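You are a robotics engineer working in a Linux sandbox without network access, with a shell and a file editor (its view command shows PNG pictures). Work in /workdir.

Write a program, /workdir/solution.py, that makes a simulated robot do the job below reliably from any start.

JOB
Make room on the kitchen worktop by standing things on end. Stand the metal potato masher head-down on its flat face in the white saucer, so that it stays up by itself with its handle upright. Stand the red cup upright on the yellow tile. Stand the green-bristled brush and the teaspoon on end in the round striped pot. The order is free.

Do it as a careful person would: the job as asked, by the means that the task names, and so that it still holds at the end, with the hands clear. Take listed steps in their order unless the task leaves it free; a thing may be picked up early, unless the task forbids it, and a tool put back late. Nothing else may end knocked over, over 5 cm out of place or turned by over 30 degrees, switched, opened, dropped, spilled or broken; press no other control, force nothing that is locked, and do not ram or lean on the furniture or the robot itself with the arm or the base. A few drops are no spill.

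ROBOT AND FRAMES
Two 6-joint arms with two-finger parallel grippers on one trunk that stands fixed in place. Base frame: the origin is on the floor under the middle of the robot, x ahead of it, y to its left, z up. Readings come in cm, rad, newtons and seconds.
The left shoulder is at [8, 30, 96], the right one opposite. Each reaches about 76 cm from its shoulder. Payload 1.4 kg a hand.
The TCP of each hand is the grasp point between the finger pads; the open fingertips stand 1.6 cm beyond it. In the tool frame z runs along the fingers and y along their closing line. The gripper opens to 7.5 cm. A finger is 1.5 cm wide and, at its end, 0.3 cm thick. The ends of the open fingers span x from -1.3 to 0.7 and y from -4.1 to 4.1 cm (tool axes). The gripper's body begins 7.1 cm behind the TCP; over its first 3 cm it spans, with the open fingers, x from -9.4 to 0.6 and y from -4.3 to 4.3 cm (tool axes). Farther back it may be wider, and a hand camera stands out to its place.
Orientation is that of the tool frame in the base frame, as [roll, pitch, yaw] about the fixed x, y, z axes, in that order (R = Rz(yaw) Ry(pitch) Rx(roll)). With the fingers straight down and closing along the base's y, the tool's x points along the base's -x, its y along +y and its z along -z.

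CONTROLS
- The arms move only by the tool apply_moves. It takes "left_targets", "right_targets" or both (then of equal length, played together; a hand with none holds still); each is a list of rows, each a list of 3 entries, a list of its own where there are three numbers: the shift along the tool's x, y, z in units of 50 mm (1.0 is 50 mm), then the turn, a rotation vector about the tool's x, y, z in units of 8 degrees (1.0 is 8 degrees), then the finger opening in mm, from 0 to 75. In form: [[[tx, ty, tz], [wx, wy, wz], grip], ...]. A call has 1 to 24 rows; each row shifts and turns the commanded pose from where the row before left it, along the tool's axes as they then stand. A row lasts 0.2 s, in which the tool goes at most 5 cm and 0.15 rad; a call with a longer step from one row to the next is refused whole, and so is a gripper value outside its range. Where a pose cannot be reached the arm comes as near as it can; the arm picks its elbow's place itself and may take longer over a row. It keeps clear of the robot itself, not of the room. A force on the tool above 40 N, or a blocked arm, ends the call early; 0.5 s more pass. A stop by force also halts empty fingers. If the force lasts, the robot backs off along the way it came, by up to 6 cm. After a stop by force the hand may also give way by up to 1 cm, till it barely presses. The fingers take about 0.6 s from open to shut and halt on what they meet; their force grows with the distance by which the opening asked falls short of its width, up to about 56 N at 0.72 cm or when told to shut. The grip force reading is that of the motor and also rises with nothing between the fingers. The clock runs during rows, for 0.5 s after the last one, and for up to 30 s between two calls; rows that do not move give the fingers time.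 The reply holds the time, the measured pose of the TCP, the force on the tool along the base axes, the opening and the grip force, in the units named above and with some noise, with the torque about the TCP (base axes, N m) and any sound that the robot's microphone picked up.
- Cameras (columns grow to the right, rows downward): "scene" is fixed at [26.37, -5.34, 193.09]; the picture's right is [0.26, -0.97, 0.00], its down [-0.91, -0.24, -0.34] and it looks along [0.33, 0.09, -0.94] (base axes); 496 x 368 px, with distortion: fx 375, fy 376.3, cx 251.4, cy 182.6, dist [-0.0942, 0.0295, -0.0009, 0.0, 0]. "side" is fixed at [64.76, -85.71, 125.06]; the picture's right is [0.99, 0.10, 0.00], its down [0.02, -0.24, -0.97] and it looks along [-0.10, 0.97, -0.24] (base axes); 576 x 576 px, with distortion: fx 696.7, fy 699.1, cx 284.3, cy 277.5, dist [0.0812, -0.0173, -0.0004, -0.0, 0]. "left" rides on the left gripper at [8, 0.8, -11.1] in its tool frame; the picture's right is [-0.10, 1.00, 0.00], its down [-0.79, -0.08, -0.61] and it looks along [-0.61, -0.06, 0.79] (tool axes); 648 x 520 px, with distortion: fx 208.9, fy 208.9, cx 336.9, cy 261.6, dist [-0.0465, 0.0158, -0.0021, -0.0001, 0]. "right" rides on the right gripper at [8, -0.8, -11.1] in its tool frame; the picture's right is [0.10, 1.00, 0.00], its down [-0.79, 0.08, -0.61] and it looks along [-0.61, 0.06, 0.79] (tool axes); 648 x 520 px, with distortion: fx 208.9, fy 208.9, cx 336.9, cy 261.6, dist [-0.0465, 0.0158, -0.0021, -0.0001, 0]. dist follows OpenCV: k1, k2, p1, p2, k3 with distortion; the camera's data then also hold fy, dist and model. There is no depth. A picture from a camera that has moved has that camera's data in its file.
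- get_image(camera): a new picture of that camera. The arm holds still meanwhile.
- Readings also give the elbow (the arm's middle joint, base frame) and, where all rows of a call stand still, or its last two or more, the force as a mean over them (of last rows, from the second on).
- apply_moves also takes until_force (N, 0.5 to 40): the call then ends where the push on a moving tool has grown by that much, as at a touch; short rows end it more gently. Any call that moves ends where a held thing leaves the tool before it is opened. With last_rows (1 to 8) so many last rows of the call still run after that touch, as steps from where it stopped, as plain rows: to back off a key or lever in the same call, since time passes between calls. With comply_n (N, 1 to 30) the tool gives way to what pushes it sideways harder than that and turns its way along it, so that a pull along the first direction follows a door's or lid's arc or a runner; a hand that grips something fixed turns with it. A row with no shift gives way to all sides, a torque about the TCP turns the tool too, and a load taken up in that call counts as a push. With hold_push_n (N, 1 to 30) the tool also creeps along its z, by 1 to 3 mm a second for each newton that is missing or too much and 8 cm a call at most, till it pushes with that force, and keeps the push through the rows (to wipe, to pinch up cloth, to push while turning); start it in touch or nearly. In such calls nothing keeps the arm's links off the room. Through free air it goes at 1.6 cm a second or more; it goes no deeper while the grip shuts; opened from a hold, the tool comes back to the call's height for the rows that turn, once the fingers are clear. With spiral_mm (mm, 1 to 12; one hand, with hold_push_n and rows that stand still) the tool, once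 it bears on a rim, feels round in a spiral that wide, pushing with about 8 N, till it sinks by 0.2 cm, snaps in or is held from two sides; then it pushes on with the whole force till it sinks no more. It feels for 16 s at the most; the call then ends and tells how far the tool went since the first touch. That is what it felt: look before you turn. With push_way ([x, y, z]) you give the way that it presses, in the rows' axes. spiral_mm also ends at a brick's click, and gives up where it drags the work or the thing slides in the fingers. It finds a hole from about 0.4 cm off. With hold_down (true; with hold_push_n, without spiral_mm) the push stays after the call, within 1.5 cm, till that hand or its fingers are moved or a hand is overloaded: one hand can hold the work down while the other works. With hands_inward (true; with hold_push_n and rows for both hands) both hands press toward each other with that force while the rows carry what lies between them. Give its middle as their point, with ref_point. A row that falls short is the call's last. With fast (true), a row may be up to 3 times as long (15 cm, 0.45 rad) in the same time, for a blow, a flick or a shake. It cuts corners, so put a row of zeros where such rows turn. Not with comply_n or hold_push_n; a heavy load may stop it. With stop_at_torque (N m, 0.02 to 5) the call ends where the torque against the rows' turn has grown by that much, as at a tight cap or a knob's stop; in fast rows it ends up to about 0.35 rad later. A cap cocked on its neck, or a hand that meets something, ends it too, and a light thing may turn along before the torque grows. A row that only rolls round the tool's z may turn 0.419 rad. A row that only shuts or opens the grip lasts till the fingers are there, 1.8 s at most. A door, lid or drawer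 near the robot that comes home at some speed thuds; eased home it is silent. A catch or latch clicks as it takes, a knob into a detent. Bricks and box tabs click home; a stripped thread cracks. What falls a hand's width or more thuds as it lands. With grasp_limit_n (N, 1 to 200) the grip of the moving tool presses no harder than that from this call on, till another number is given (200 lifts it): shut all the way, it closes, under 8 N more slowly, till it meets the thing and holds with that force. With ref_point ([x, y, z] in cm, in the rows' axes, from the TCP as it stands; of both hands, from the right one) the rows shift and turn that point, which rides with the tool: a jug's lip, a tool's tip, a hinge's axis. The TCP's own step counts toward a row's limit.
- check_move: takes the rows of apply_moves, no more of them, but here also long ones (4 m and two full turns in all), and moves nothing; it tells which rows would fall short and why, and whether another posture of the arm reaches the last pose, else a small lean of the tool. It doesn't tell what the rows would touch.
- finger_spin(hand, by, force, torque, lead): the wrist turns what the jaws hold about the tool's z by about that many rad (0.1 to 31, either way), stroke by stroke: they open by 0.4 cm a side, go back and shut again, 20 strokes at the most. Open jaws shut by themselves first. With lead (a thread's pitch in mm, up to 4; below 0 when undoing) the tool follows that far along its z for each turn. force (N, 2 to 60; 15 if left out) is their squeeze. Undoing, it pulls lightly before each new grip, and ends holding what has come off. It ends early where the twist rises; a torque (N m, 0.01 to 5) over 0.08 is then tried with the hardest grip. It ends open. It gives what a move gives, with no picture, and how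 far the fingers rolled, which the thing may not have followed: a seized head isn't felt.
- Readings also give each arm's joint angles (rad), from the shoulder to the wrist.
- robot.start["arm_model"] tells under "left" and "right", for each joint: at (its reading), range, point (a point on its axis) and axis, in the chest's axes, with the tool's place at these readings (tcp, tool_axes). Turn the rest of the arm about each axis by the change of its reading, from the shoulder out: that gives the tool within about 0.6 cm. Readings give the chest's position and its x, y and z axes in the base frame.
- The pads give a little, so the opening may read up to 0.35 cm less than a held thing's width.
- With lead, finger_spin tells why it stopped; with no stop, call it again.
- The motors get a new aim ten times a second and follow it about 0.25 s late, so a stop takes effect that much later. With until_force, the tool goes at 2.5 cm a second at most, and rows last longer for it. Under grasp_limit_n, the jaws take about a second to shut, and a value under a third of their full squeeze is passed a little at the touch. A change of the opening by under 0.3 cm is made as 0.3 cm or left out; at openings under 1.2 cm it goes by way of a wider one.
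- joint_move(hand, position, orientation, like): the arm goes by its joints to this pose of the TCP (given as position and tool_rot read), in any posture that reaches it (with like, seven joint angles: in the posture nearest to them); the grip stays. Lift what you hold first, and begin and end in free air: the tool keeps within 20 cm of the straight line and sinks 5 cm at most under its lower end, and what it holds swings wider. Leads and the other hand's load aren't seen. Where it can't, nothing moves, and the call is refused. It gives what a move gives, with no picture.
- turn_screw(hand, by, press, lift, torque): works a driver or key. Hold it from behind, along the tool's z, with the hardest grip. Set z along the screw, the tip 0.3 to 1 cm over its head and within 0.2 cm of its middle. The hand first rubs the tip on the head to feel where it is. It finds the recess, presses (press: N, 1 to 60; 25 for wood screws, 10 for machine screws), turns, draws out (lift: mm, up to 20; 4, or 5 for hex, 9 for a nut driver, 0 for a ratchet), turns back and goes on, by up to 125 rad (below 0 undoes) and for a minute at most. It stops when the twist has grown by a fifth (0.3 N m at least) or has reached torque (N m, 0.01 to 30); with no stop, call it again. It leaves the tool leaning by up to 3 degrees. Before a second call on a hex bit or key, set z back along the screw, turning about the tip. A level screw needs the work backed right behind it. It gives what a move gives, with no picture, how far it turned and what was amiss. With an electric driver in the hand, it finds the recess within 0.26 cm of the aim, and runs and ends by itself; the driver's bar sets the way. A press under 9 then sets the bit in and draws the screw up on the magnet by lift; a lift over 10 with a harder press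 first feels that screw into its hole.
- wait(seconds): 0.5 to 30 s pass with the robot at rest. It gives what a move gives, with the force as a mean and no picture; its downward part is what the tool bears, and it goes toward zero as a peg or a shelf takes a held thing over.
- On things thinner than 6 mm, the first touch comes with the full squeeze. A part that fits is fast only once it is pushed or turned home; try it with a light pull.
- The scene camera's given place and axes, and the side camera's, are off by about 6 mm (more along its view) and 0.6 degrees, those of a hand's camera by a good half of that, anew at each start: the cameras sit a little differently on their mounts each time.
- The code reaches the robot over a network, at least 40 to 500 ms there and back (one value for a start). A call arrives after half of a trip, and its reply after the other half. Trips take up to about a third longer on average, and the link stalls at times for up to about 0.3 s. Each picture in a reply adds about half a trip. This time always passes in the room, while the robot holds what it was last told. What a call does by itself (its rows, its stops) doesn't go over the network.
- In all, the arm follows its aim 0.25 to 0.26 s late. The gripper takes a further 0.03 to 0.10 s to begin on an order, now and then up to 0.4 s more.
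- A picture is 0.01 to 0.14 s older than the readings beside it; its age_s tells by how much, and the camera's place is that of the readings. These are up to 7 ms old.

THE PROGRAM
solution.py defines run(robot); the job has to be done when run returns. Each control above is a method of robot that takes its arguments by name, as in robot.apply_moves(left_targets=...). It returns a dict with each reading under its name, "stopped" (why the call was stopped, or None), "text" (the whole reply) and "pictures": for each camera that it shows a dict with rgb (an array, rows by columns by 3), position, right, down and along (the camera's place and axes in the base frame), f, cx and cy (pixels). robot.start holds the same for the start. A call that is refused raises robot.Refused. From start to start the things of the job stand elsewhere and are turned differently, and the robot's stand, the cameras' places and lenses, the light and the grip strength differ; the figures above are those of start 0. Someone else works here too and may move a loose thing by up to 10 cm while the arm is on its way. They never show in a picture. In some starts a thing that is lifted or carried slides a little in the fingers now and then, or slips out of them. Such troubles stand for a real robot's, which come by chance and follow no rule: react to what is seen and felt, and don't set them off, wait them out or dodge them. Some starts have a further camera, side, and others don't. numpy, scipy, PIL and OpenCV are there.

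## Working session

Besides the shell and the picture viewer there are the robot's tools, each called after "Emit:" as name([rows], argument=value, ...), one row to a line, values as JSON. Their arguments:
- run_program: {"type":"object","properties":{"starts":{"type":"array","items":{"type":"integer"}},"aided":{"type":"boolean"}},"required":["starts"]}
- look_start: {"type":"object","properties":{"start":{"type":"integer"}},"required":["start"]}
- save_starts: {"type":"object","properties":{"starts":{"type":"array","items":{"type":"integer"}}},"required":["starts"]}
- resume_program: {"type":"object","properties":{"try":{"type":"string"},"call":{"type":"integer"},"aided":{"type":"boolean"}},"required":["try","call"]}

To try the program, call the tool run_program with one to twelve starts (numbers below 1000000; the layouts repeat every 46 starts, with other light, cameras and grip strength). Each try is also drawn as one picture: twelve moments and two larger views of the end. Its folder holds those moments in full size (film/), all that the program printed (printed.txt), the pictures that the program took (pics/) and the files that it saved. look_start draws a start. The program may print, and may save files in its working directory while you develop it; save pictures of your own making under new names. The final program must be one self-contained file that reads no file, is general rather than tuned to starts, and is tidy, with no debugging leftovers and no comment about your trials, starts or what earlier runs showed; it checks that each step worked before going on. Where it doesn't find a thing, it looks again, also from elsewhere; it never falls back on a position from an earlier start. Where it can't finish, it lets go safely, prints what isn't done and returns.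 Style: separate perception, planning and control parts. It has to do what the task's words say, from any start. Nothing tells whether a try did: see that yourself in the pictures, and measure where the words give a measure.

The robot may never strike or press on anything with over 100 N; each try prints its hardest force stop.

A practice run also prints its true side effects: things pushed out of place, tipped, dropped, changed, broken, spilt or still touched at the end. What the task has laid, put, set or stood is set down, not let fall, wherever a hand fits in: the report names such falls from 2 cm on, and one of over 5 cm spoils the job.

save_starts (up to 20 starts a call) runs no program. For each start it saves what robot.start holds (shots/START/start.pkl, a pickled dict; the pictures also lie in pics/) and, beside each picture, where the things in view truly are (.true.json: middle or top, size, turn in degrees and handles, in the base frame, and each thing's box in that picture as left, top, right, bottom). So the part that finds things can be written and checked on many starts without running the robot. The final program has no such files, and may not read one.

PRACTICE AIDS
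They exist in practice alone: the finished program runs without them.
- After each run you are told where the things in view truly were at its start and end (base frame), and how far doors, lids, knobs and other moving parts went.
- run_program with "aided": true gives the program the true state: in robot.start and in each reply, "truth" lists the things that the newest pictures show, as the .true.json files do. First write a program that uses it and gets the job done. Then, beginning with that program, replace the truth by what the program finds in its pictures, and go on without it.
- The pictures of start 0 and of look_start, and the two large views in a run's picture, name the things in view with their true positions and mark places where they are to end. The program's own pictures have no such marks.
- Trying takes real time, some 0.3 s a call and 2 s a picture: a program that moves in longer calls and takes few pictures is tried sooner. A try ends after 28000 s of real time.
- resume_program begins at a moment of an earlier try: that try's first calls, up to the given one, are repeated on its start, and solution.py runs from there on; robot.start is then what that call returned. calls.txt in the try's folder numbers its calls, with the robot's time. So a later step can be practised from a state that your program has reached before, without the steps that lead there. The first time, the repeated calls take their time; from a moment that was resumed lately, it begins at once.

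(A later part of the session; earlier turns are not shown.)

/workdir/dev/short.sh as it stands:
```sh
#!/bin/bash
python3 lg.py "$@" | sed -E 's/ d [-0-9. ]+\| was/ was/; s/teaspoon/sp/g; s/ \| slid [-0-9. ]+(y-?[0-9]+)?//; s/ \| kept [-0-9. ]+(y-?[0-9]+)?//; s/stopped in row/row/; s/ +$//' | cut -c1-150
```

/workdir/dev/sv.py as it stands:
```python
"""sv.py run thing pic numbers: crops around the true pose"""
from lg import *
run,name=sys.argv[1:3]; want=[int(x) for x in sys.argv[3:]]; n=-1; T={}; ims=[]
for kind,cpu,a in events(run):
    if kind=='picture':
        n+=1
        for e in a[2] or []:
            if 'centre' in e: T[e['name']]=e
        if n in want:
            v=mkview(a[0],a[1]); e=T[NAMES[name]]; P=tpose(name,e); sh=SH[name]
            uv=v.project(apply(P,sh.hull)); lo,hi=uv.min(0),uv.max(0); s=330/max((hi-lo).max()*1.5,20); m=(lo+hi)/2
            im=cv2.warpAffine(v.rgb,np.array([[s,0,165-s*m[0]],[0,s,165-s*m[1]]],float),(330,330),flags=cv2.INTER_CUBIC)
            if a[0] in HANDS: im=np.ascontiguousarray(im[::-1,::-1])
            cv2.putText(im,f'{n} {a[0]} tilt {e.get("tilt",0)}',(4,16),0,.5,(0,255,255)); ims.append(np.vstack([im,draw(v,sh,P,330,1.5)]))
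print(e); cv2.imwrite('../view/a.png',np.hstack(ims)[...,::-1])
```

Emit:
run_program(starts=[292,293,294,295,296,300,301,302], aided=true)

```text
start 292: the program ran to its end; ended at 391 s after 209 calls; force stops 0; side effects: none; picture: runs/018_start292/film.png
truly, at the start (base frame, cm): potato masher middle [57.0, -2.8, 104.5], turned 0.0 degrees; dishwasher tablet saucer middle [70.0, 18.0, 91.8], turned -90.0 degrees; coffee cup middle [52.4, -21.2, 94.0], turned 3.0 degrees; tile trivet middle [67.3, -5.0, 91.6], turned 95.0 degrees; pastry brush middle [54.7, 16.4, 91.6], turned -111.0 degrees; striped pot middle [42.8, -6.6, 96.9], turned -90.0 degrees; teaspoon middle [42.0, 19.7, 91.7], turned 69.0 degrees; hob front left knob middle [45.3, 34.6, 93.0], turned to 0.0 degrees (shut 0.0, open 160.0); oven temperature dial middle [29.5, 42.1, 80.6], turned to 0.0 degrees (shut 0.0, open 260.0); hob back left knob middle [57.3, 34.6, 93.0], turned to 0.0 degrees (shut 0.0, open 160.0); dishwasher power button middle [33.0, 8.9, 77.1], slid to -0.0 (shut 0.0, open 0.2); dishwasher start button middle [33.0, -25.1, 77.1], slid to -0.0 (shut 0.0, open 0.2); dishwasher program dial middle [32.1, 2.9, 77.7], turned to 0.0 degrees (shut 0.0, open 240.0); kettle middle [13.7, -82.8, 102.4], turned 60.0 degrees; hob back right knob middle [69.3, 34.6, 93.0], turned to 0.0 degrees (shut 0.0, open 160.0); kettle switch middle [23.2, -85.6, 94.8], turned to 0.0 degrees (shut 0.0, open 14.0)
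truly, at the end (base frame, cm): potato masher middle [69.6, 18.3, 105.0], turned 4.0 degrees; dishwasher tablet saucer middle [70.0, 18.0, 91.8], turned -90.0 degrees; coffee cup middle [68.0, -4.4, 95.2], turned 5.0 degrees; tile trivet middle [67.3, -5.0, 91.6], turned 95.0 degrees; pastry brush middle [42.4, -4.3, 101.7], turned 127.0 degrees; striped pot middle [42.8, -6.6, 96.9], turned -90.0 degrees; teaspoon middle [43.3, -8.5, 98.3], turned 72.0 degrees; hob front left knob middle [45.3, 34.6, 93.0], turned to 0.0 degrees (shut 0.0, open 160.0); oven temperature dial middle [29.5, 42.1, 80.6], turned to 0.0 degrees (shut 0.0, open 260.0); hob back left knob middle [57.3, 34.6, 93.0], turned to 0.0 degrees (shut 0.0, open 160.0); kettle middle [13.7, -82.8, 102.4], turned 60.0 degrees; kettle lid middle [12.2, -85.2, 112.5], turned to -0.0 degrees (shut 0.0, open 82.0); kettle switch middle [23.2, -85.6, 94.8], turned to 0.0 degrees (shut 0.0, open 14.0); hob back right knob middle [69.3, 34.6, 93.0], turned to 0.0 degrees (shut 0.0, open 160.0)
truly, parts that move: hob front left knob turns from 0 (shut) to 160 (open) degrees: 0 at the start, 0 to 0 on the way, 0 at the end; oven temperature dial turns from 0 (shut) to 260 (open) degrees: 0 at the start, 0 to 0 on the way, 0 at the end; hob back left knob turns from 0 (shut) to 160 (open) degrees: 0 at the start, 0 to 0 on the way, 0 at the end; dishwasher power button slides from 0 (shut) to 2 (open) mm: -0 at the start, -0 to -0 on the way, -0 at the end; dishwasher start button slides from 0 (shut) to 2 (open) mm: -0 at the start, -0 to -0 on the way, -0 at the end; dishwasher program dial turns from 0 (shut) to 240 (open) degrees: 0 at the start, 0 to 0 on the way, 0 at the end; hob back right knob turns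 from 0 (shut) to 160 (open) degrees: 0 at the start, 0 to 0 on the way, 0 at the end; kettle switch turns from 0 (shut) to 14 (open) degrees: 0 at the start, 0 to 0 on the way, 0 at the end
Setback: the cup is not where it was.
All four things stand in their places.
cpu 23 MB 288 wall 656

start 293: the program ran to its end; ended at 343 s after 190 calls; force stops 0; side effects: none; picture: runs/018_start293/film.png
truly, at the start (base frame, cm): potato masher middle [62.0, 2.2, 104.5], turned 0.0 degrees; dishwasher tablet saucer middle [75.0, 23.0, 91.8], turned -90.0 degrees; coffee cup middle [60.3, -29.0, 94.0], turned -5.0 degrees; tile trivet middle [64.5, -7.8, 91.6], turned -94.0 degrees; pastry brush middle [44.8, 13.1, 91.6], turned 174.0 degrees; striped pot middle [47.8, -1.6, 96.9], turned -90.0 degrees; teaspoon middle [40.9, 25.1, 91.7], turned -146.0 degrees; dishwasher start button middle [38.0, -20.1, 77.1], slid to -0.0 (shut 0.0, open 0.2); oven temperature dial middle [34.5, 47.1, 80.6], turned to 0.0 degrees (shut 0.0, open 260.0); dishwasher power button middle [38.0, 13.9, 77.1], slid to -0.0 (shut 0.0, open 0.2); hob front left knob middle [50.3, 39.6, 93.0], turned to 0.0 degrees (shut 0.0, open 160.0); dishwasher program dial middle [37.1, 7.9, 77.7], turned to 0.0 degrees (shut 0.0, open 240.0); hob back left knob middle [62.3, 39.6, 93.0], turned to 0.0 degrees (shut 0.0, open 160.0)
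truly, at the end (base frame, cm): potato masher middle [74.8, 22.4, 105.0], turned -8.0 degrees; dishwasher tablet saucer middle [74.7, 22.9, 91.8], turned -91.0 degrees; coffee cup middle [67.1, -6.7, 95.2], turned 11.0 degrees; tile trivet middle [64.5, -7.8, 91.6], turned -94.0 degrees; pastry brush middle [45.9, -1.0, 101.6], turned 140.0 degrees; striped pot middle [47.8, -1.6, 96.9], turned -90.0 degrees; teaspoon middle [49.7, -1.5, 98.3], turned 176.0 degrees; hob front left knob middle [50.3, 39.6, 93.0], turned to 0.0 degrees (shut 0.0, open 160.0); oven temperature dial middle [34.5, 47.1, 80.6], turned to 0.0 degrees (shut 0.0, open 260.0); kettle lid middle [17.2, -80.2, 112.5], turned to -0.0 degrees (shut 0.0, open 82.0); kettle middle [18.7, -77.8, 102.4], turned 60.0 degrees; kettle switch middle [28.2, -80.6, 94.8], turned to 0.0 degrees (shut 0.0, open 14.0); hob back left knob middle [62.3, 39.6, 93.0], turned to 0.0 degrees (shut 0.0, open 160.0); kettle base middle [17.1, -80.6, 92.1], turned 60.0 degrees
truly, parts that move: dishwasher start button slides from 0 (shut) to 2 (open) mm: -0 at the start, -0 to -0 on the way, -0 at the end; oven temperature dial turns from 0 (shut) to 260 (open) degrees: 0 at the start, 0 to 0 on the way, 0 at the end; dishwasher power button slides from 0 (shut) to 2 (open) mm: -0 at the start, -0 to -0 on the way, -0 at the end; hob front left knob turns from 0 (shut) to 160 (open) degrees: 0 at the start, 0 to 0 on the way, 0 at the end; dishwasher program dial turns from 0 (shut) to 240 (open) degrees: 0 at the start, 0 to 0 on the way, 0 at the end; hob back left knob turns from 0 (shut) to 160 (open) degrees: 0 at the start, 0 to 0 on the way, 0 at the end; hob back right knob turns from 0 (shut) to 160 (open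) degrees: 0 at the start, 0 to 0 on the way, 0 at the end; kettle lid turns from 0 (shut) to 82 (open) degrees: -0 at the start, -0 to -0 on the way, -0 at the end
All four things stand in their places.
cpu 21 MB 287 wall 580

start 294: the program ran to its end; ended at 313 s after 191 calls; force stops 0; side effects: none; picture: runs/018_start294/film.png
truly, at the start (base frame, cm): potato masher middle [62.0, 2.2, 104.5], turned 0.0 degrees; dishwasher tablet saucer middle [75.0, 23.0, 91.8], turned -90.0 degrees; coffee cup middle [63.0, -28.0, 94.0], turned -30.0 degrees; tile trivet middle [62.0, -7.9, 91.6], turned 87.0 degrees; pastry brush middle [60.4, 21.7, 91.6], turned 112.0 degrees; striped pot middle [47.8, -1.6, 96.9], turned -90.0 degrees; teaspoon middle [40.6, 22.1, 91.7], turned 122.0 degrees; dishwasher start button middle [38.0, -20.1, 77.1], slid to -0.0 (shut 0.0, open 0.2); oven temperature dial middle [34.5, 47.1, 80.6], turned to 0.0 degrees (shut 0.0, open 260.0); dishwasher power button middle [38.0, 13.9, 77.1], slid to -0.0 (shut 0.0, open 0.2); hob front left knob middle [50.3, 39.6, 93.0], turned to 0.0 degrees (shut 0.0, open 160.0); dishwasher program dial middle [37.1, 7.9, 77.7], turned to 0.0 degrees (shut 0.0, open 240.0); hob back left knob middle [62.3, 39.6, 93.0], turned to 0.0 degrees (shut 0.0, open 160.0)
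truly, at the end (base frame, cm): potato masher middle [75.4, 23.1, 105.0], turned -4.0 degrees; dishwasher tablet saucer middle [75.0, 23.0, 91.8], turned -90.0 degrees; coffee cup middle [64.6, -6.4, 95.2], turned 23.0 degrees; tile trivet middle [62.0, -7.9, 91.6], turned 87.0 degrees; pastry brush middle [45.3, -1.7, 101.7], turned -168.0 degrees; striped pot middle [47.8, -1.6, 96.9], turned -90.0 degrees; teaspoon middle [49.4, -2.4, 98.3], turned 136.0 degrees; hob front left knob middle [50.3, 39.6, 93.0], turned to 0.0 degrees (shut 0.0, open 160.0); oven temperature dial middle [34.5, 47.1, 80.6], turned to 0.0 degrees (shut 0.0, open 260.0); kettle lid middle [17.2, -80.2, 112.5], turned to -0.0 degrees (shut 0.0, open 82.0); kettle middle [18.7, -77.8, 102.4], turned 60.0 degrees; kettle switch middle [28.2, -80.6, 94.8], turned to 0.0 degrees (shut 0.0, open 14.0); hob back left knob middle [62.3, 39.6, 93.0], turned to 0.0 degrees (shut 0.0, open 160.0); kettle base middle [17.1, -80.6, 92.1], turned 60.0 degrees
truly, parts that move: dishwasher start button slides from 0 (shut) to 2 (open) mm: -0 at the start, -0 to -0 on the way, -0 at the end; oven temperature dial turns from 0 (shut) to 260 (open) degrees: 0 at the start, 0 to 0 on the way, 0 at the end; dishwasher power button slides from 0 (shut) to 2 (open) mm: -0 at the start, -0 to -0 on the way, -0 at the end; hob front left knob turns from 0 (shut) to 160 (open) degrees: 0 at the start, 0 to 0 on the way, 0 at the end; dishwasher program dial turns from 0 (shut) to 240 (open) degrees: 0 at the start, 0 to 0 on the way, 0 at the end; hob back left knob turns from 0 (shut) to 160 (open) degrees: 0 at the start, 0 to 0 on the way, 0 at the end; hob back right knob turns from 0 (shut) to 160 (open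) degrees: 0 at the start, 0 to 0 on the way, 0 at the end; kettle lid turns from 0 (shut) to 82 (open) degrees: -0 at the start, -0 to -0 on the way, -0 at the end
All four things stand in their places.
cpu 21 MB 285 wall 526

start 295: the program ran to its end; ended at 570 s after 354 calls; force stops 0; side effects: none; picture: runs/018_start295/film.png
truly, at the start (base frame, cm): potato masher middle [62.0, 2.2, 104.5], turned 0.0 degrees; dishwasher tablet saucer middle [75.0, 23.0, 91.8], turned -90.0 degrees; coffee cup middle [49.6, -28.3, 94.0], turned -10.0 degrees; tile trivet middle [66.1, -15.2, 91.6], turned 165.0 degrees; pastry brush middle [57.2, 21.5, 91.6], turned 96.0 degrees; striped pot middle [47.8, -1.6, 96.9], turned -90.0 degrees; teaspoon middle [48.2, 26.4, 91.7], turned -100.0 degrees; dishwasher start button middle [38.0, -20.1, 77.1], slid to -0.0 (shut 0.0, open 0.2); oven temperature dial middle [34.5, 47.1, 80.6], turned to 0.0 degrees (shut 0.0, open 260.0); dishwasher power button middle [38.0, 13.9, 77.1], slid to -0.0 (shut 0.0, open 0.2); hob front left knob middle [50.3, 39.6, 93.0], turned to 0.0 degrees (shut 0.0, open 160.0); dishwasher program dial middle [37.1, 7.9, 77.7], turned to 0.0 degrees (shut 0.0, open 240.0); hob back left knob middle [62.3, 39.6, 93.0], turned to 0.0 degrees (shut 0.0, open 160.0); hob back right knob middle [74.3, 39.6, 93.0], turned to 0.0 degrees (shut 0.0, open 160.0)
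truly, at the end (base frame, cm): potato masher middle [75.0, 22.6, 105.0], turned -3.0 degrees; dishwasher tablet saucer middle [75.0, 23.0, 91.8], turned -90.0 degrees; coffee cup middle [67.7, -13.4, 95.2], turned 40.0 degrees; tile trivet middle [66.1, -15.2, 91.6], turned 165.0 degrees; pastry brush middle [47.5, -0.8, 101.0], turned 169.0 degrees; striped pot middle [49.2, -1.3, 96.9], turned -89.0 degrees; teaspoon middle [50.3, -0.7, 97.8], turned 118.0 degrees; hob front left knob middle [50.3, 39.6, 93.0], turned to 0.0 degrees (shut 0.0, open 160.0); oven temperature dial middle [34.5, 47.1, 80.6], turned to 0.0 degrees (shut 0.0, open 260.0); kettle lid middle [17.2, -80.2, 112.5], turned to -0.0 degrees (shut 0.0, open 82.0); kettle middle [18.7, -77.8, 102.4], turned 60.0 degrees; kettle switch middle [28.2, -80.6, 94.8], turned to 0.0 degrees (shut 0.0, open 14.0); hob back left knob middle [62.3, 39.6, 93.0], turned to 0.0 degrees (shut 0.0, open 160.0); kettle base middle [17.1, -80.6, 92.1], turned 60.0 degrees
truly, parts that move: dishwasher start button slides from 0 (shut) to 2 (open) mm: -0 at the start, -0 to -0 on the way, -0 at the end; oven temperature dial turns from 0 (shut) to 260 (open) degrees: 0 at the start, 0 to 0 on the way, 0 at the end; dishwasher power button slides from 0 (shut) to 2 (open) mm: -0 at the start, -0 to -0 on the way, -0 at the end; hob front left knob turns from 0 (shut) to 160 (open) degrees: 0 at the start, 0 to 0 on the way, 0 at the end; dishwasher program dial turns from 0 (shut) to 240 (open) degrees: 0 at the start, 0 to 0 on the way, 0 at the end; hob back left knob turns from 0 (shut) to 160 (open) degrees: 0 at the start, 0 to 0 on the way, 0 at the end; hob back right knob turns from 0 (shut) to 160 (open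) degrees: 0 at the start, 0 to 0 on the way, 0 at the end; kettle lid turns from 0 (shut) to 82 (open) degrees: -0 at the start, -0 to -0 on the way, -0 at the end
Setback: the left arm was stopped: stopped in row 14 (left hand): the held thing left the tool; the commanded pose is now the measured one.
Setback: the teaspoon or its place has shifted.
Setback: the teaspoon or its place has shifted.
Setback: the left arm was stopped: stopped in row 8 (left hand): the held thing left the tool; the commanded pose is now the measured one.
All four things stand in their places.
cpu 44 MB 324 wall 1105

start 296: the program ran to its end; ended at 337 s after 187 calls; force stops 0; side effects: none; picture: runs/018_start296/film.png
truly, at the start (base frame, cm): potato masher middle [57.0, -2.8, 104.5], turned 0.0 degrees; dishwasher tablet saucer middle [70.0, 18.0, 91.8], turned -90.0 degrees; coffee cup middle [55.9, -29.7, 94.0], turned 112.0 degrees; tile trivet middle [58.6, -12.8, 91.6], turned -116.0 degrees; pastry brush middle [52.5, 15.2, 91.6], turned -62.0 degrees; striped pot middle [42.8, -6.6, 96.9], turned -90.0 degrees; teaspoon middle [34.2, 21.2, 91.7], turned 81.0 degrees; hob front left knob middle [45.3, 34.6, 93.0], turned to 0.0 degrees (shut 0.0, open 160.0); oven temperature dial middle [29.5, 42.1, 80.6], turned to 0.0 degrees (shut 0.0, open 260.0); hob back left knob middle [57.3, 34.6, 93.0], turned to 0.0 degrees (shut 0.0, open 160.0); dishwasher power button middle [33.0, 8.9, 77.1], slid to -0.0 (shut 0.0, open 0.2); dishwasher start button middle [33.0, -25.1, 77.1], slid to -0.0 (shut 0.0, open 0.2); dishwasher program dial middle [32.1, 2.9, 77.7], turned to 0.0 degrees (shut 0.0, open 240.0); kettle middle [13.7, -82.8, 102.4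], turned 60.0 degrees; kettle switch middle [23.2, -85.6, 94.8], turned to 0.0 degrees (shut 0.0, open 14.0); hob back right knob middle [69.3, 34.6, 93.0], turned to 0.0 degrees (shut 0.0, open 160.0)
truly, at the end (base frame, cm): potato masher middle [69.9, 17.5, 105.0], turned 4.0 degrees; dishwasher tablet saucer middle [70.0, 18.0, 91.8], turned -90.0 degrees; coffee cup middle [57.6, -12.5, 95.2], turned 172.0 degrees; tile trivet middle [58.6, -12.8, 91.6], turned -116.0 degrees; pastry brush middle [41.8, -7.5, 101.7], turned -5.0 degrees; striped pot middle [42.8, -6.6, 96.9], turned -90.0 degrees; teaspoon middle [44.6, -6.3, 98.3], turned -171.0 degrees; hob front left knob middle [45.3, 34.6, 93.0], turned to 0.0 degrees (shut 0.0, open 160.0); oven temperature dial middle [29.5, 42.1, 80.6], turned to 0.0 degrees (shut 0.0, open 260.0); hob back left knob middle [57.3, 34.6, 93.0], turned to 0.0 degrees (shut 0.0, open 160.0); kettle lid middle [12.2, -85.2, 112.5], turned to -0.0 degrees (shut 0.0, open 82.0); kettle middle [13.7, -82.8, 102.4], turned 60.0 degrees; kettle switch middle [23.2, -85.6, 94.8], turned to 0.0 degrees (shut 0.0, open 14.0)
truly, parts that move: hob front left knob turns from 0 (shut) to 160 (open) degrees: 0 at the start, 0 to 0 on the way, 0 at the end; oven temperature dial turns from 0 (shut) to 260 (open) degrees: 0 at the start, 0 to 0 on the way, 0 at the end; hob back left knob turns from 0 (shut) to 160 (open) degrees: 0 at the start, 0 to 0 on the way, 0 at the end; dishwasher power button slides from 0 (shut) to 2 (open) mm: -0 at the start, -0 to -0 on the way, -0 at the end; dishwasher start button slides from 0 (shut) to 2 (open) mm: -0 at the start, -0 to -0 on the way, -0 at the end; dishwasher program dial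 turns from 0 (shut) to 240 (open) degrees: 0 at the start, 0 to 0 on the way, 0 at the end; kettle switch turns from 0 (shut) to 14 (open) degrees: 0 at the start, 0 to 0 on the way, 0 at the end; hob back right knob turns from 0 (shut) to 160 (open) degrees: 0 at the start, 0 to 0 on the way, 0 at the end
All four things stand in their places.
cpu 21 MB 288 wall 573

start 300: the program ran to its end; ended at 300 s after 183 calls; force stops 0; side effects: none; picture: runs/018_start300/film.png
truly, at the start (base frame, cm): potato masher middle [62.0, 7.2, 104.5], turned 0.0 degrees; dishwasher tablet saucer middle [75.0, 28.0, 91.8], turned -90.0 degrees; coffee cup middle [51.6, -20.2, 94.0], turned -131.0 degrees; tile trivet middle [66.0, -7.3, 91.6], turned -71.0 degrees; pastry brush middle [56.6, 22.0, 91.6], turned 131.0 degrees; striped pot middle [47.8, 3.4, 96.9], turned -90.0 degrees; teaspoon middle [38.3, 21.1, 91.7], turned -90.0 degrees; dishwasher power button middle [38.0, 18.9, 77.1], slid to -0.0 (shut 0.0, open 0.2); dishwasher start button middle [38.0, -15.1, 77.1], slid to -0.0 (shut 0.0, open 0.2); dishwasher program dial middle [37.1, 12.9, 77.7], turned to 0.0 degrees (shut 0.0, open 240.0); oven temperature dial middle [34.5, 52.1, 80.6], turned to 0.0 degrees (shut 0.0, open 260.0); hob front left knob middle [50.3, 44.6, 93.0], turned to 0.0 degrees (shut 0.0, open 160.0); hob back left knob middle [62.3, 44.6, 93.0], turned to 0.0 degrees (shut 0.0, open 160.0)
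truly, at the end (base frame, cm): potato masher middle [74.9, 27.1, 105.0], turned -5.0 degrees; dishwasher tablet saucer middle [75.0, 28.0, 91.8], turned -90.0 degrees; coffee cup middle [65.7, -8.8, 95.2], turned -130.0 degrees; tile trivet middle [66.0, -7.3, 91.6], turned -71.0 degrees; pastry brush middle [46.9, 3.8, 101.7], turned -1.0 degrees; striped pot middle [47.8, 3.4, 96.9], turned -90.0 degrees; teaspoon middle [49.6, 2.9, 98.3], turned 156.0 degrees; hob front left knob middle [50.3, 44.6, 93.0], turned to 0.0 degrees (shut 0.0, open 160.0); kettle lid middle [17.2, -75.2, 112.5], turned to -0.0 degrees (shut 0.0, open 82.0); kettle middle [18.7, -72.8, 102.4], turned 60.0 degrees; oven temperature dial middle [34.5, 52.1, 80.6], turned to 0.0 degrees (shut 0.0, open 260.0); kettle switch middle [28.2, -75.6, 94.8], turned to 0.0 degrees (shut 0.0, open 14.0); kettle base middle [17.1, -75.6, 92.1], turned 60.0 degrees; hob back left knob middle [62.3, 44.6, 93.0], turned to 0.0 degrees (shut 0.0, open 160.0)
truly, parts that move: dishwasher power button slides from 0 (shut) to 2 (open) mm: -0 at the start, -0 to -0 on the way, -0 at the end; dishwasher start button slides from 0 (shut) to 2 (open) mm: -0 at the start, -0 to -0 on the way, -0 at the end; dishwasher program dial turns from 0 (shut) to 240 (open) degrees: 0 at the start, 0 to 0 on the way, 0 at the end; oven temperature dial turns from 0 (shut) to 260 (open) degrees: 0 at the start, 0 to 0 on the way, 0 at the end; hob front left knob turns from 0 (shut) to 160 (open) degrees: 0 at the start, 0 to 0 on the way, 0 at the end; hob back left knob turns from 0 (shut) to 160 (open) degrees: 0 at the start, 0 to 0 on the way, 0 at the end; kettle switch turns from 0 (shut) to 14 (open) degrees: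 0 at the start, 0 to 0 on the way, 0 at the end; kettle lid turns from 0 (shut) to 82 (open) degrees: -0 at the start, -0 to -0 on the way, -0 at the end
All four things stand in their places.
cpu 20 MB 284 wall 526

start 301: the program ran to its end; ended at 332 s after 184 calls; force stops 0; side effects: none; picture: runs/018_start301/film.png
truly, at the start (base frame, cm): potato masher middle [62.0, 7.2, 104.5], turned 0.0 degrees; dishwasher tablet saucer middle [75.0, 28.0, 91.8], turned -90.0 degrees; coffee cup middle [47.0, -13.1, 94.0], turned -174.0 degrees; tile trivet middle [65.7, -7.7, 91.6], turned 157.0 degrees; pastry brush middle [57.7, 31.0, 91.6], turned -38.0 degrees; striped pot middle [47.8, 3.4, 96.9], turned -90.0 degrees; teaspoon middle [37.5, 24.4, 91.7], turned -86.0 degrees; dishwasher power button middle [38.0, 18.9, 77.1], slid to -0.0 (shut 0.0, open 0.2); dishwasher start button middle [38.0, -15.1, 77.1], slid to -0.0 (shut 0.0, open 0.2); dishwasher program dial middle [37.1, 12.9, 77.7], turned to 0.0 degrees (shut 0.0, open 240.0); oven temperature dial middle [34.5, 52.1, 80.6], turned to 0.0 degrees (shut 0.0, open 260.0); hob front left knob middle [50.3, 44.6, 93.0], turned to 0.0 degrees (shut 0.0, open 160.0); hob back left knob middle [62.3, 44.6, 93.0], turned to 0.0 degrees (shut 0.0, open 160.0)
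truly, at the end (base frame, cm): potato masher middle [75.0, 27.6, 105.0], turned -4.0 degrees; dishwasher tablet saucer middle [75.0, 28.0, 91.8], turned -90.0 degrees; coffee cup middle [63.3, -8.3, 95.2], turned -175.0 degrees; tile trivet middle [65.7, -7.7, 91.6], turned 157.0 degrees; pastry brush middle [47.8, 2.5, 101.7], turned 4.0 degrees; striped pot middle [47.8, 3.4, 96.9], turned -90.0 degrees; teaspoon middle [49.7, 3.5, 98.3], turned -179.0 degrees; hob front left knob middle [50.3, 44.6, 93.0], turned to 0.0 degrees (shut 0.0, open 160.0); kettle lid middle [17.2, -75.2, 112.5], turned to -0.0 degrees (shut 0.0, open 82.0); kettle middle [18.7, -72.8, 102.4], turned 60.0 degrees; oven temperature dial middle [34.5, 52.1, 80.6], turned to 0.0 degrees (shut 0.0, open 260.0); kettle switch middle [28.2, -75.6, 94.8], turned to 0.0 degrees (shut 0.0, open 14.0); kettle base middle [17.1, -75.6, 92.1], turned 60.0 degrees; hob back left knob middle [62.3, 44.6, 93.0], turned to 0.0 degrees (shut 0.0, open 160.0)
truly, parts that move: dishwasher power button slides from 0 (shut) to 2 (open) mm: -0 at the start, -0 to -0 on the way, -0 at the end; dishwasher start button slides from 0 (shut) to 2 (open) mm: -0 at the start, -0 to -0 on the way, -0 at the end; dishwasher program dial turns from 0 (shut) to 240 (open) degrees: 0 at the start, 0 to 0 on the way, 0 at the end; oven temperature dial turns from 0 (shut) to 260 (open) degrees: 0 at the start, 0 to 0 on the way, 0 at the end; hob front left knob turns from 0 (shut) to 160 (open) degrees: 0 at the start, 0 to 0 on the way, 0 at the end; hob back left knob turns from 0 (shut) to 160 (open) degrees: 0 at the start, 0 to 0 on the way, 0 at the end; kettle lid turns from 0 (shut) to 82 (open) degrees: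 -0 at the start, -0 to -0 on the way, -0 at the end; kettle switch turns from 0 (shut) to 14 (open) degrees: 0 at the start, 0 to 0 on the way, 0 at the end
Setback: the teaspoon is not where it was.
All four things stand in their places.
cpu 23 MB 289 wall 568

start 302: the program ran to its end; ended at 313 s after 182 calls; force stops 0; side effects: none; picture: runs/018_start302/film.png
truly, at the start (base frame, cm): potato masher middle [57.0, 7.2, 104.5], turned 0.0 degrees; dishwasher tablet saucer middle [70.0, 28.0, 91.8], turned -90.0 degrees; coffee cup middle [44.0, -18.8, 94.0], turned 84.0 degrees; tile trivet middle [60.9, -5.8, 91.6], turned 88.0 degrees; pastry brush middle [53.1, 29.2, 91.6], turned -75.0 degrees; striped pot middle [42.8, 3.4, 96.9], turned -90.0 degrees; teaspoon middle [34.9, 28.4, 91.7], turned -105.0 degrees; hob front left knob middle [45.3, 44.6, 93.0], turned to 0.0 degrees (shut 0.0, open 160.0); dishwasher power button middle [33.0, 18.9, 77.1], slid to -0.0 (shut 0.0, open 0.2); kettle middle [13.7, -72.8, 102.4], turned 60.0 degrees; kettle switch middle [23.2, -75.6, 94.8], turned to 0.0 degrees (shut 0.0, open 14.0); dishwasher program dial middle [32.1, 12.9, 77.7], turned to 0.0 degrees (shut 0.0, open 240.0); oven temperature dial middle [29.5, 52.1, 80.6], turned to 0.0 degrees (shut 0.0, open 260.0); hob back left knob middle [57.3, 44.6, 93.0], turned to 0.0 degrees (shut 0.0, open 160.0); kettle lid middle [12.2, -75.2, 112.5], turned to -0.0 degrees (shut 0.0, open 82.0); kettle base middle [12.1, -75.6, 92.1], turned 60.0 degrees
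truly, at the end (base frame, cm): potato masher middle [70.2, 27.4, 105.0], turned 4.0 degrees; dishwasher tablet saucer middle [70.0, 28.0, 91.8], turned -90.0 degrees; coffee cup middle [62.6, -3.7, 95.2], turned 49.0 degrees; tile trivet middle [60.9, -5.8, 91.6], turned 88.0 degrees; pastry brush middle [42.3, 2.8, 101.7], turned 4.0 degrees; striped pot middle [42.8, 3.4, 96.9], turned -90.0 degrees; teaspoon middle [44.6, 2.4, 98.3], turned 150.0 degrees; hob front left knob middle [45.3, 44.6, 93.0], turned to 0.0 degrees (shut 0.0, open 160.0); oven temperature dial middle [29.5, 52.1, 80.6], turned to 0.0 degrees (shut 0.0, open 260.0); kettle lid middle [12.2, -75.2, 112.5], turned to -0.0 degrees (shut 0.0, open 82.0); hob back left knob middle [57.3, 44.6, 93.0], turned to 0.0 degrees (shut 0.0, open 160.0); kettle middle [13.7, -72.8, 102.4], turned 60.0 degrees; kettle switch middle [23.2, -75.6, 94.8], turned to 0.0 degrees (shut 0.0, open 14.0); kettle base middle [12.1, -75.6, 92.1], turned 60.0 degrees; hob back right knob middle [69.3, 44.6, 93.0], turned to 0.0 degrees (shut 0.0, open 160.0)
truly, parts that move: hob front left knob turns from 0 (shut) to 160 (open) degrees: 0 at the start, 0 to 0 on the way, 0 at the end; dishwasher power button slides from 0 (shut) to 2 (open) mm: -0 at the start, -0 to -0 on the way, -0 at the end; kettle switch turns from 0 (shut) to 14 (open) degrees: 0 at the start, 0 to 0 on the way, 0 at the end; dishwasher program dial turns from 0 (shut) to 240 (open) degrees: 0 at the start, 0 to 0 on the way, 0 at the end; oven temperature dial turns from 0 (shut) to 260 (open) degrees: 0 at the start, 0 to 0 on the way, 0 at the end; hob back left knob turns from 0 (shut) to 160 (open) degrees: 0 at the start, 0 to 0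 on the way, 0 at the end; kettle lid turns from 0 (shut) to 82 (open) degrees: -0 at the start, -0 to -0 on the way, -0 at the end; dishwasher start button slides from 0 (shut) to 2 (open) mm: -0 at the start, -0 to -0 on the way, -0 at the end
All four things stand in their places.
cpu 21 MB 283 wall 515
```

```bash
cd /workdir/dev; export OMP_NUM_THREADS=1 OPENBLAS_NUM_THREADS=1
python3 mc2.py $(ls ../runs | grep -E '^018_') 2>&1 | cut -c1-260;  bash short.sh 018_start295 c 60 800 | cut -c1-110; bash short.sh 018_start293 c 60 200 | cut -c1-110
```

```text
292 l gz 17 yaw -174 e_saucer -0.17 -0.35 e_mid 0.40 -0.11 -0.57 tilt 1 foot -0.06 0.24 lean -0.3 -0.8 | down -0.05 -0.08 0.37 lean -0.8 0.4 opened d0.11 -0.08 0.52 LEAN 0.7 6.3 true -0.5 1.1 t6
293 l gz 16 yaw 175 e_saucer 0.04 -0.00 e_mid -0.09 0.14 -0.39 tilt 1 foot -0.07 0.17 lean -0.7 -0.5 | down 0.03 -0.11 0.44 lean -0.5 0.2 opened d0.09 0.03 0.56 LEAN -3.4 0.2 true -0.6 -0.5 t3
294 l gz 17 yaw -3 e_saucer -0.14 0.03 e_mid -0.16 0.48 0.02 tilt 2 foot -0.26 -0.42 lean 0.2 2.0 | down -0.01 -0.02 0.59 lean -0.4 0.0 opened d0.01 -0.08 0.48 LEAN -0.0 -0.7 true 0.4 0.1 t0
295 l gz 17 yaw 176 e_saucer 0.29 -0.18 e_mid 0.52 0.32 -0.35 tilt 1 foot -0.23 -0.53 lean 1.1 1.4 | down 0.09 -0.01 1.23 lean -1.2 0.1 opened d0.03 -0.00 0.58 LEAN 0.3 -0.4 true 0.0 -0.4 t0
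296 l gz 16 yaw -178 e_saucer -0.21 0.02 e_mid 0.15 0.35 -0.54 tilt 1 foot -0.25 0.17 lean 0.0 -0.2 | down 0.01 -0.04 -0.00 lean -0.0 0.1 opened d0.04 -0.05 0.40 LEAN 1.0 -0.1 true -0.1 -0.5 t0
300 l gz 16 yaw -5 e_saucer 0.11 -0.40 e_mid 0.22 -0.06 -0.42 tilt 1 foot -0.22 0.35 lean -0.3 -1.7 | down 0.02 -0.07 0.33 lean -0.5 0.0 opened d-0.02 -0.01 0.13 LEAN -0.0 0.1 true -0.1 -0.9 t0
301 l gz 16 yaw -6 e_saucer 0.15 -0.05 e_mid 0.11 0.31 -0.51 tilt 0 foot -0.20 0.16 lean 0.3 -0.4 | down -0.10 -0.03 0.06 lean -0.1 0.0 opened d0.07 0.06 0.42 LEAN -0.1 -0.7 true 0.0 -0.4 t0
302 l gz 16 yaw 4 e_saucer 0.03 -0.52 e_mid -0.00 0.01 -0.23 tilt 1 foot -0.17 0.04 lean 0.2 -0.1 | down -0.11 -0.00 0.31 lean -0.3 -0.1 opened d0.07 -0.00 0.51 LEAN 0.5 -0.5 true 0.2 -0.6 t0
83 PLAN masher left cost 1.7 berth tcp 0.0 0.0 17.0 z -0.86 0.50 0.09
98 GRIPPED masher w0.43 err 0.2 -0.1 0.0 y147
117 pic16 right masher->70.7 23.2 109.9 y-3
119 pic17 right masher->74.3 22.6 111.9 y-3
123 pic20 right masher->74.8 22.3 107.2 y-4
130 pic22 left masher->75.0 22.6 105.0 y-3
130 LEAN 0.3 -0.4 foot 75.5 22.8 91.4
130 RELEASE masher at 75.9 22.8 92.8
135 PLAN cup right cost 0.4 berth tcp -0.1 0.1 3.9 z 0.66 -0.38 -0.64
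158 GRIPPED cup w6.23 err 0.4 -0.2 -0.1 y2
164 pic30 right ee cup->66.6 -13.9 98.4 y39
168 RELEASE cup at 66.7 -14.6 92.2
172 pic32 right ee cup->67.7 -13.4 95.2 y40
172 PLAN sp left cost 4.7 berth tcp -5.6 -0.1 1.7 z 0.07 0.08 -0.99
191 GRIPPED sp w0.81 err 1.0 -0.2 0.2 y9
200 SETBACK ('the left arm was stopped: row 14 (left hand): the held thing left the tool; the commanded pose i
200 RELEASE sp at 48.2 18.8 103.2
204 pic38 left aspoon->51.1 22.0 91.7 y-120
217 PLAN sp left cost 9.1 layby tcp -1.9 -0.1 1.4 z -0.49 0.09 -0.87
230 GRIPPED sp w0.6 err 0.4 1.1 0.3 y-8
241 pic45 right  brush->58.5 21.3 91.6 y84 aspoon->44.2 20.6 98.0 y-98
244 pic46 right aspoon->45.0 22.3 94.3 y-98
244 SETBACK ('the sp or its place has shifted',)
252 pic49 right aspoon->44.9 22.3 99.2 y-106
254 pic50 right aspoon->46.1 24.4 95.6 y-106
259 RELEASE sp at 46.8 23.6 92.4
264 pic53 left aspoon->46.6 23.7 91.7 y-102
264 PLAN sp left cost 4.7 berth tcp -5.5 -0.1 1.7 z -0.00 0.07 -1.00
282 GRIPPED sp w0.15 err 0.5 0.3 0.2 y-5
305 pic59 right aspoon->47.8 2.0 112.4 y93
308 pic60 right aspoon->47.6 -1.6 112.1 y92
308 SETBACK ('the sp or its place has shifted',)
329 pic63 right aspoon->45.9 21.5 99.1 y102
331 pic64 right aspoon->46.4 21.0 94.9 y103
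335 RELEASE sp at 47.4 20.8 92.1
339 pic67 left aspoon->47.9 21.0 91.7 y98
339 PLAN sp left cost 5.9 berth tcp -5.2 0.1 1.6 z -0.17 -0.07 -0.98
360 GRIPPED sp w0.18 err -0.0 -0.1 0.2 y-1
383 pic73 right aspoon->45.8 0.5 112.5 y159
385 pic74 right aspoon->49.1 -1.7 112.8 y158
390 pic77 right aspoon->49.6 -2.1 107.1 y147
397 SINK -0.0
397 RELEASE sp at 49.4 -2.8 99.3
400 pic79 left aspoon->47.0 -1.2 98.0 y-17
404 pic82 left ed pot->48.9 -1.2 96.9 y-89 aspoon->48.6 -1.0 97.5 y-21
408 PLAN brush left cost 6.9 berth tcp 2.6 0.3 1.8 z -0.28 -0.24 -0.93
431 GRIPPED brush w2.53 err 1.1 0.4 0.3 y19
438 SETBACK ('the left arm was stopped: row 8 (left hand): the held thing left the tool; the commanded pose is
438 RELEASE brush at 46.7 23.2 102.8
442 pic86 left  brush->52.0 25.4 91.5 y145
446 PLAN brush left cost 5.4 layby tcp -3.6 -0.0 1.5 z -0.42 0.00 -0.91
460 GRIPPED brush w1.61 err -0.1 -0.2 0.3 y0
475 pic92 right  brush->46.9 17.9 97.9 y104
478 pic93 right  brush->47.4 16.6 94.6 y104
481 RELEASE brush at 47.2 16.5 91.0
485 pic96 left  brush->47.1 16.4 91.5 y105
485 PLAN brush left cost 1.6 berth tcp 4.1 0.0 1.4 z -0.50 0.00 -0.87
511 GRIPPED brush w3.51 err -0.2 0.1 0.6 y0
535 pic102 right  brush->44.6 0.3 116.3 y177
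538 pic103 right  brush->47.3 -0.9 114.7 y169
542 pic106 right  brush->47.8 -1.0 109.6 y-170
547 SINK 3.7
554 SINK 0.1
554 RELEASE brush at 48.9 -0.9 102.0
558 pic108 left  brush->47.5 -0.8 101.0 y169 ed pot->49.2 -1.3 96.9 y-89 aspoon->50.3 -0.7 97.8 y118
88 PLAN masher left cost 1.6 berth tcp 0.0 0.0 15.5 z -0.87 0.50 0.00
103 GRIPPED masher w0.43 err 0.3 0.1 -0.1 y150
119 pic16 right masher->70.8 22.9 110.5 y-4
122 pic17 right masher->74.6 22.3 111.5 y-5
129 pic20 right masher->74.9 22.9 107.9 y-4
137 pic22 left masher->74.4 22.5 105.2 y-5
137 LEAN -3.4 0.2 foot 75.1 22.8 91.6
153 pic24 left masher->74.8 22.4 105.0 y-8 saucer->74.7 22.9 91.8 y-91
153 LEAN 0.0 -0.7 foot 74.7 22.9 91.2
153 RELEASE masher at 75.0 22.9 91.7
159 PLAN cup right cost 0.4 berth tcp -0.2 -0.0 3.9 z 0.79 0.21 -0.57
180 GRIPPED cup w6.35 err 0.4 0.0 0.1 y-5
187 pic32 right ee cup->66.1 -7.3 98.9 y10
194 RELEASE cup at 65.6 -6.8 92.2
199 pic34 right ee cup->67.1 -6.7 95.2 y11
199 PLAN sp left cost 4.7 berth tcp -5.3 -0.0 1.6 z -0.17 0.00 -0.98
```

```bash
cd /workdir/dev; export OMP_NUM_THREADS=1 OPENBLAS_NUM_THREADS=1; bash short.sh 018_start295 mgcp 384 412 | cut -c1-130; python3 sv.py 018_start295 pot 77 79 80 81 82 83 >/dev/null
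```

```text
385 #236 l 48.9 -1.7 118.1 lag 0.3 -0.0 0.1 -0.2 0.1 0.1 g0/0.18 F-6 4 -5
385 pic74 right aspoon->49.1 -1.7 112.8 y158
385 pic75 left
385 pic76 scene
385 grasp sp err 0.4 0.1 0.1 y2 q 1.52 0.25 was 0.4 -0.3 -0.2 y-5 sc 2.0 15.8 tilt 10/91
388 #240 l 48.9 -2.1 117.9 lag 0.1 -0.2 -0.4 -0.2 0.3 0.3 g0/0.18 F0 0 1
390 #241 l 48.7 -2.3 112.3 lag 0.1 -0.1 -0.3 0.1 -0.0 0.2 g0/0.18 F1 1 2
390 pic77 right aspoon->49.6 -2.1 107.1 y147
390 pic78 left
390 grasp sp err 0.1 -0.1 -0.1 y7 q 1.10 0.25 was 0.1 -0.1 0.1 y4 sc 8.2 11.4 tilt 8/90
392 #244 l 48.5 -2.3 112.4 lag 0.2 0.0 -0.2 0.1 -0.4 0.1 g0/0.18 F0 -0 4
393 #245 l 48.6 -2.0 112.3 lag 0.2 0.1 -0.0 -0.0 -0.2 -0.0 g0/0.18 F0 0 2
395 #246 l 48.6 -2.2 104.8 lag 0.1 0.1 -0.3 0.1 0.2 -0.2 g0/0.18 F1 -0 2
397 #247 l 48.5 -2.1 104.5 lag 0.1 0.2 -0.1 -0.3 0.1 -0.4 g0/0.18 F1 -2 2
397 SINK -0.0
397 RELEASE sp at 49.4 -2.8 99.3
398 #248 l 48.5 -2.1 104.6 lag 0.1 0.2 -0.1 -0.2 0.3 -0.1 g27/2.67 F1 -1 -0
400 #249 l 43.5 0.9 103.8 lag -0.2 0.1 0.4 -0.4 -0.7 0.0 g27/2.67 F3 -3 -2
400 pic79 left aspoon->47.0 -1.2 98.0 y-17
400 pic80 right
400 pic81 scene
404 #253 l 54.2 18.3 104.2 lag -0.0 0.3 0.8 -0.1 -0.4 -0.7 g75/7.5 F4 -2 -1
404 pic82 left ed pot->48.9 -1.2 96.9 y-89 aspoon->48.6 -1.0 97.5 y-21
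408 #255 l 30.3 47.0 113.2 lag -0.2 -0.1 0.5 -0.2 -0.1 0.0 g75/7.5 F2 0 -2
408 PLAN brush left cost 6.9 berth tcp 2.6 0.3 1.8 z -0.28 -0.24 -0.93
```

View /workdir/view/a.png

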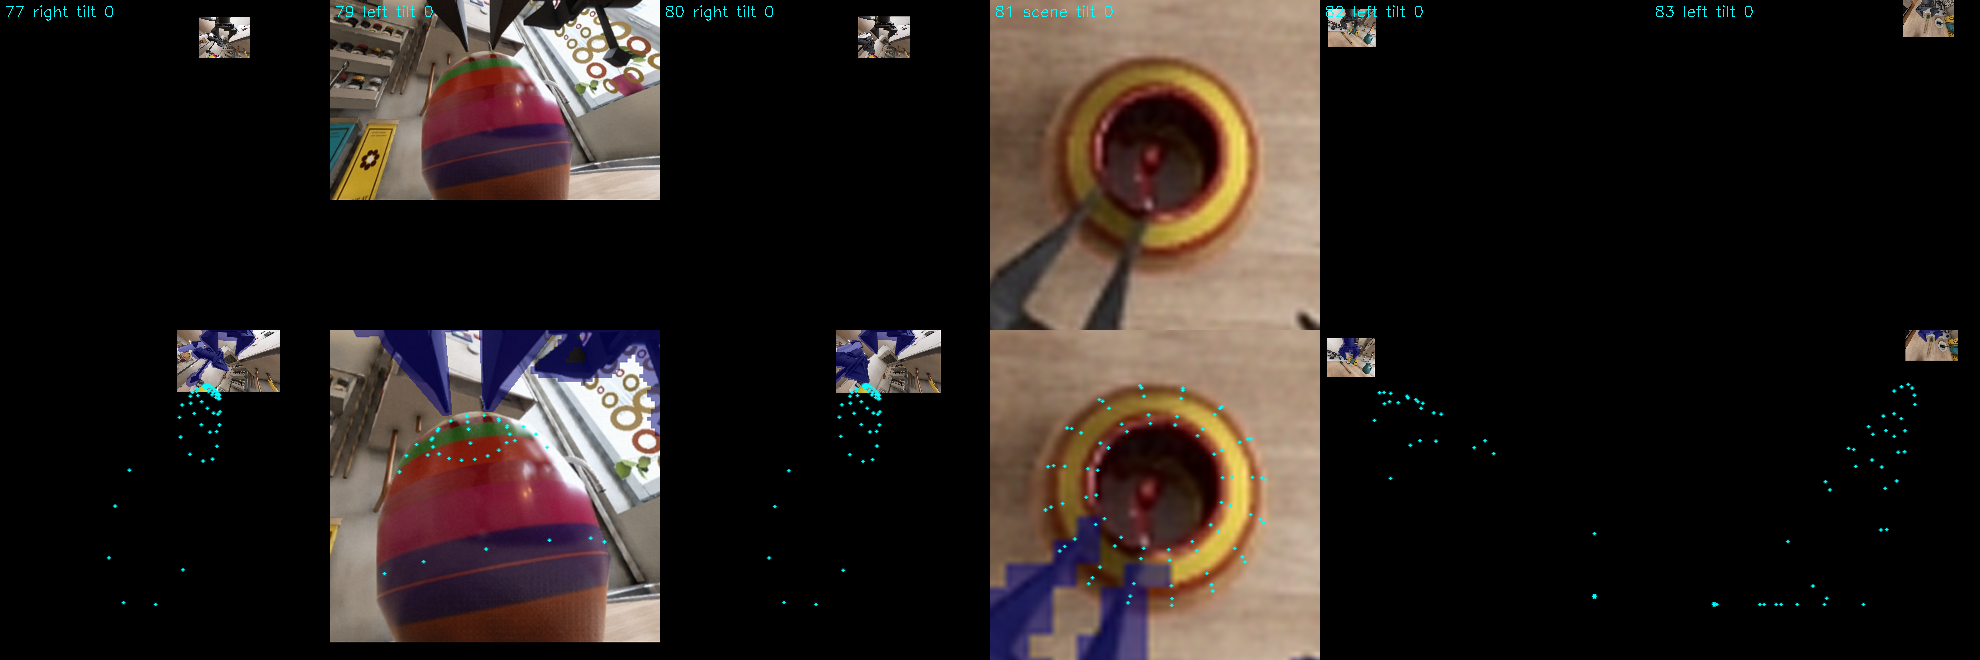

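```bash
cd /workdir; ls; wc -l src/*.py; cat dev/build.sh; cat dev/ed.py
```

```text
dev
pics
runs
shots
solution.py
src
src_009
src_011
src_012
src_014
start0
view
    27 src/p0_header.py
   196 src/p1_geometry.py
   254 src/p2_shapes.py
   128 src/p3_views.py
   190 src/p4_calib.py
   204 src/p5_fit.py
   370 src/p6_world.py
   484 src/p7_plan.py
   341 src/p8_control.py
   162 src/p9_job.py
  2356 total
#!/bin/bash
cd /workdir; cat src/p*.py > dev/sol.py; cat dev/sol.py dev/logger.py $1 > solution.py; python3 -m pyflakes solution.py 2>/dev/null; python3 -c "import ast;ast.parse(open('solution.py').read())"
def sub(f,a,b,n=1):
    f='/workdir/src/'+[x for x in __import__('os').listdir('/workdir/src') if x.startswith(f)][0]
    s=open(f).read(); assert s.count(a)>=1,(f,a); assert n==0 or s.count(a)==1,('many',f,a); open(f,'w').write(s.replace(a,b))
def between(f,a,b,new):
    f='/workdir/src/'+[x for x in __import__('os').listdir('/workdir/src') if x.startswith(f)][0]
    s=open(f).read(); i=s.index(a); j=s.index(b,i) if b else len(s); open(f,'w').write(s[:i]+new+s[j:])
```

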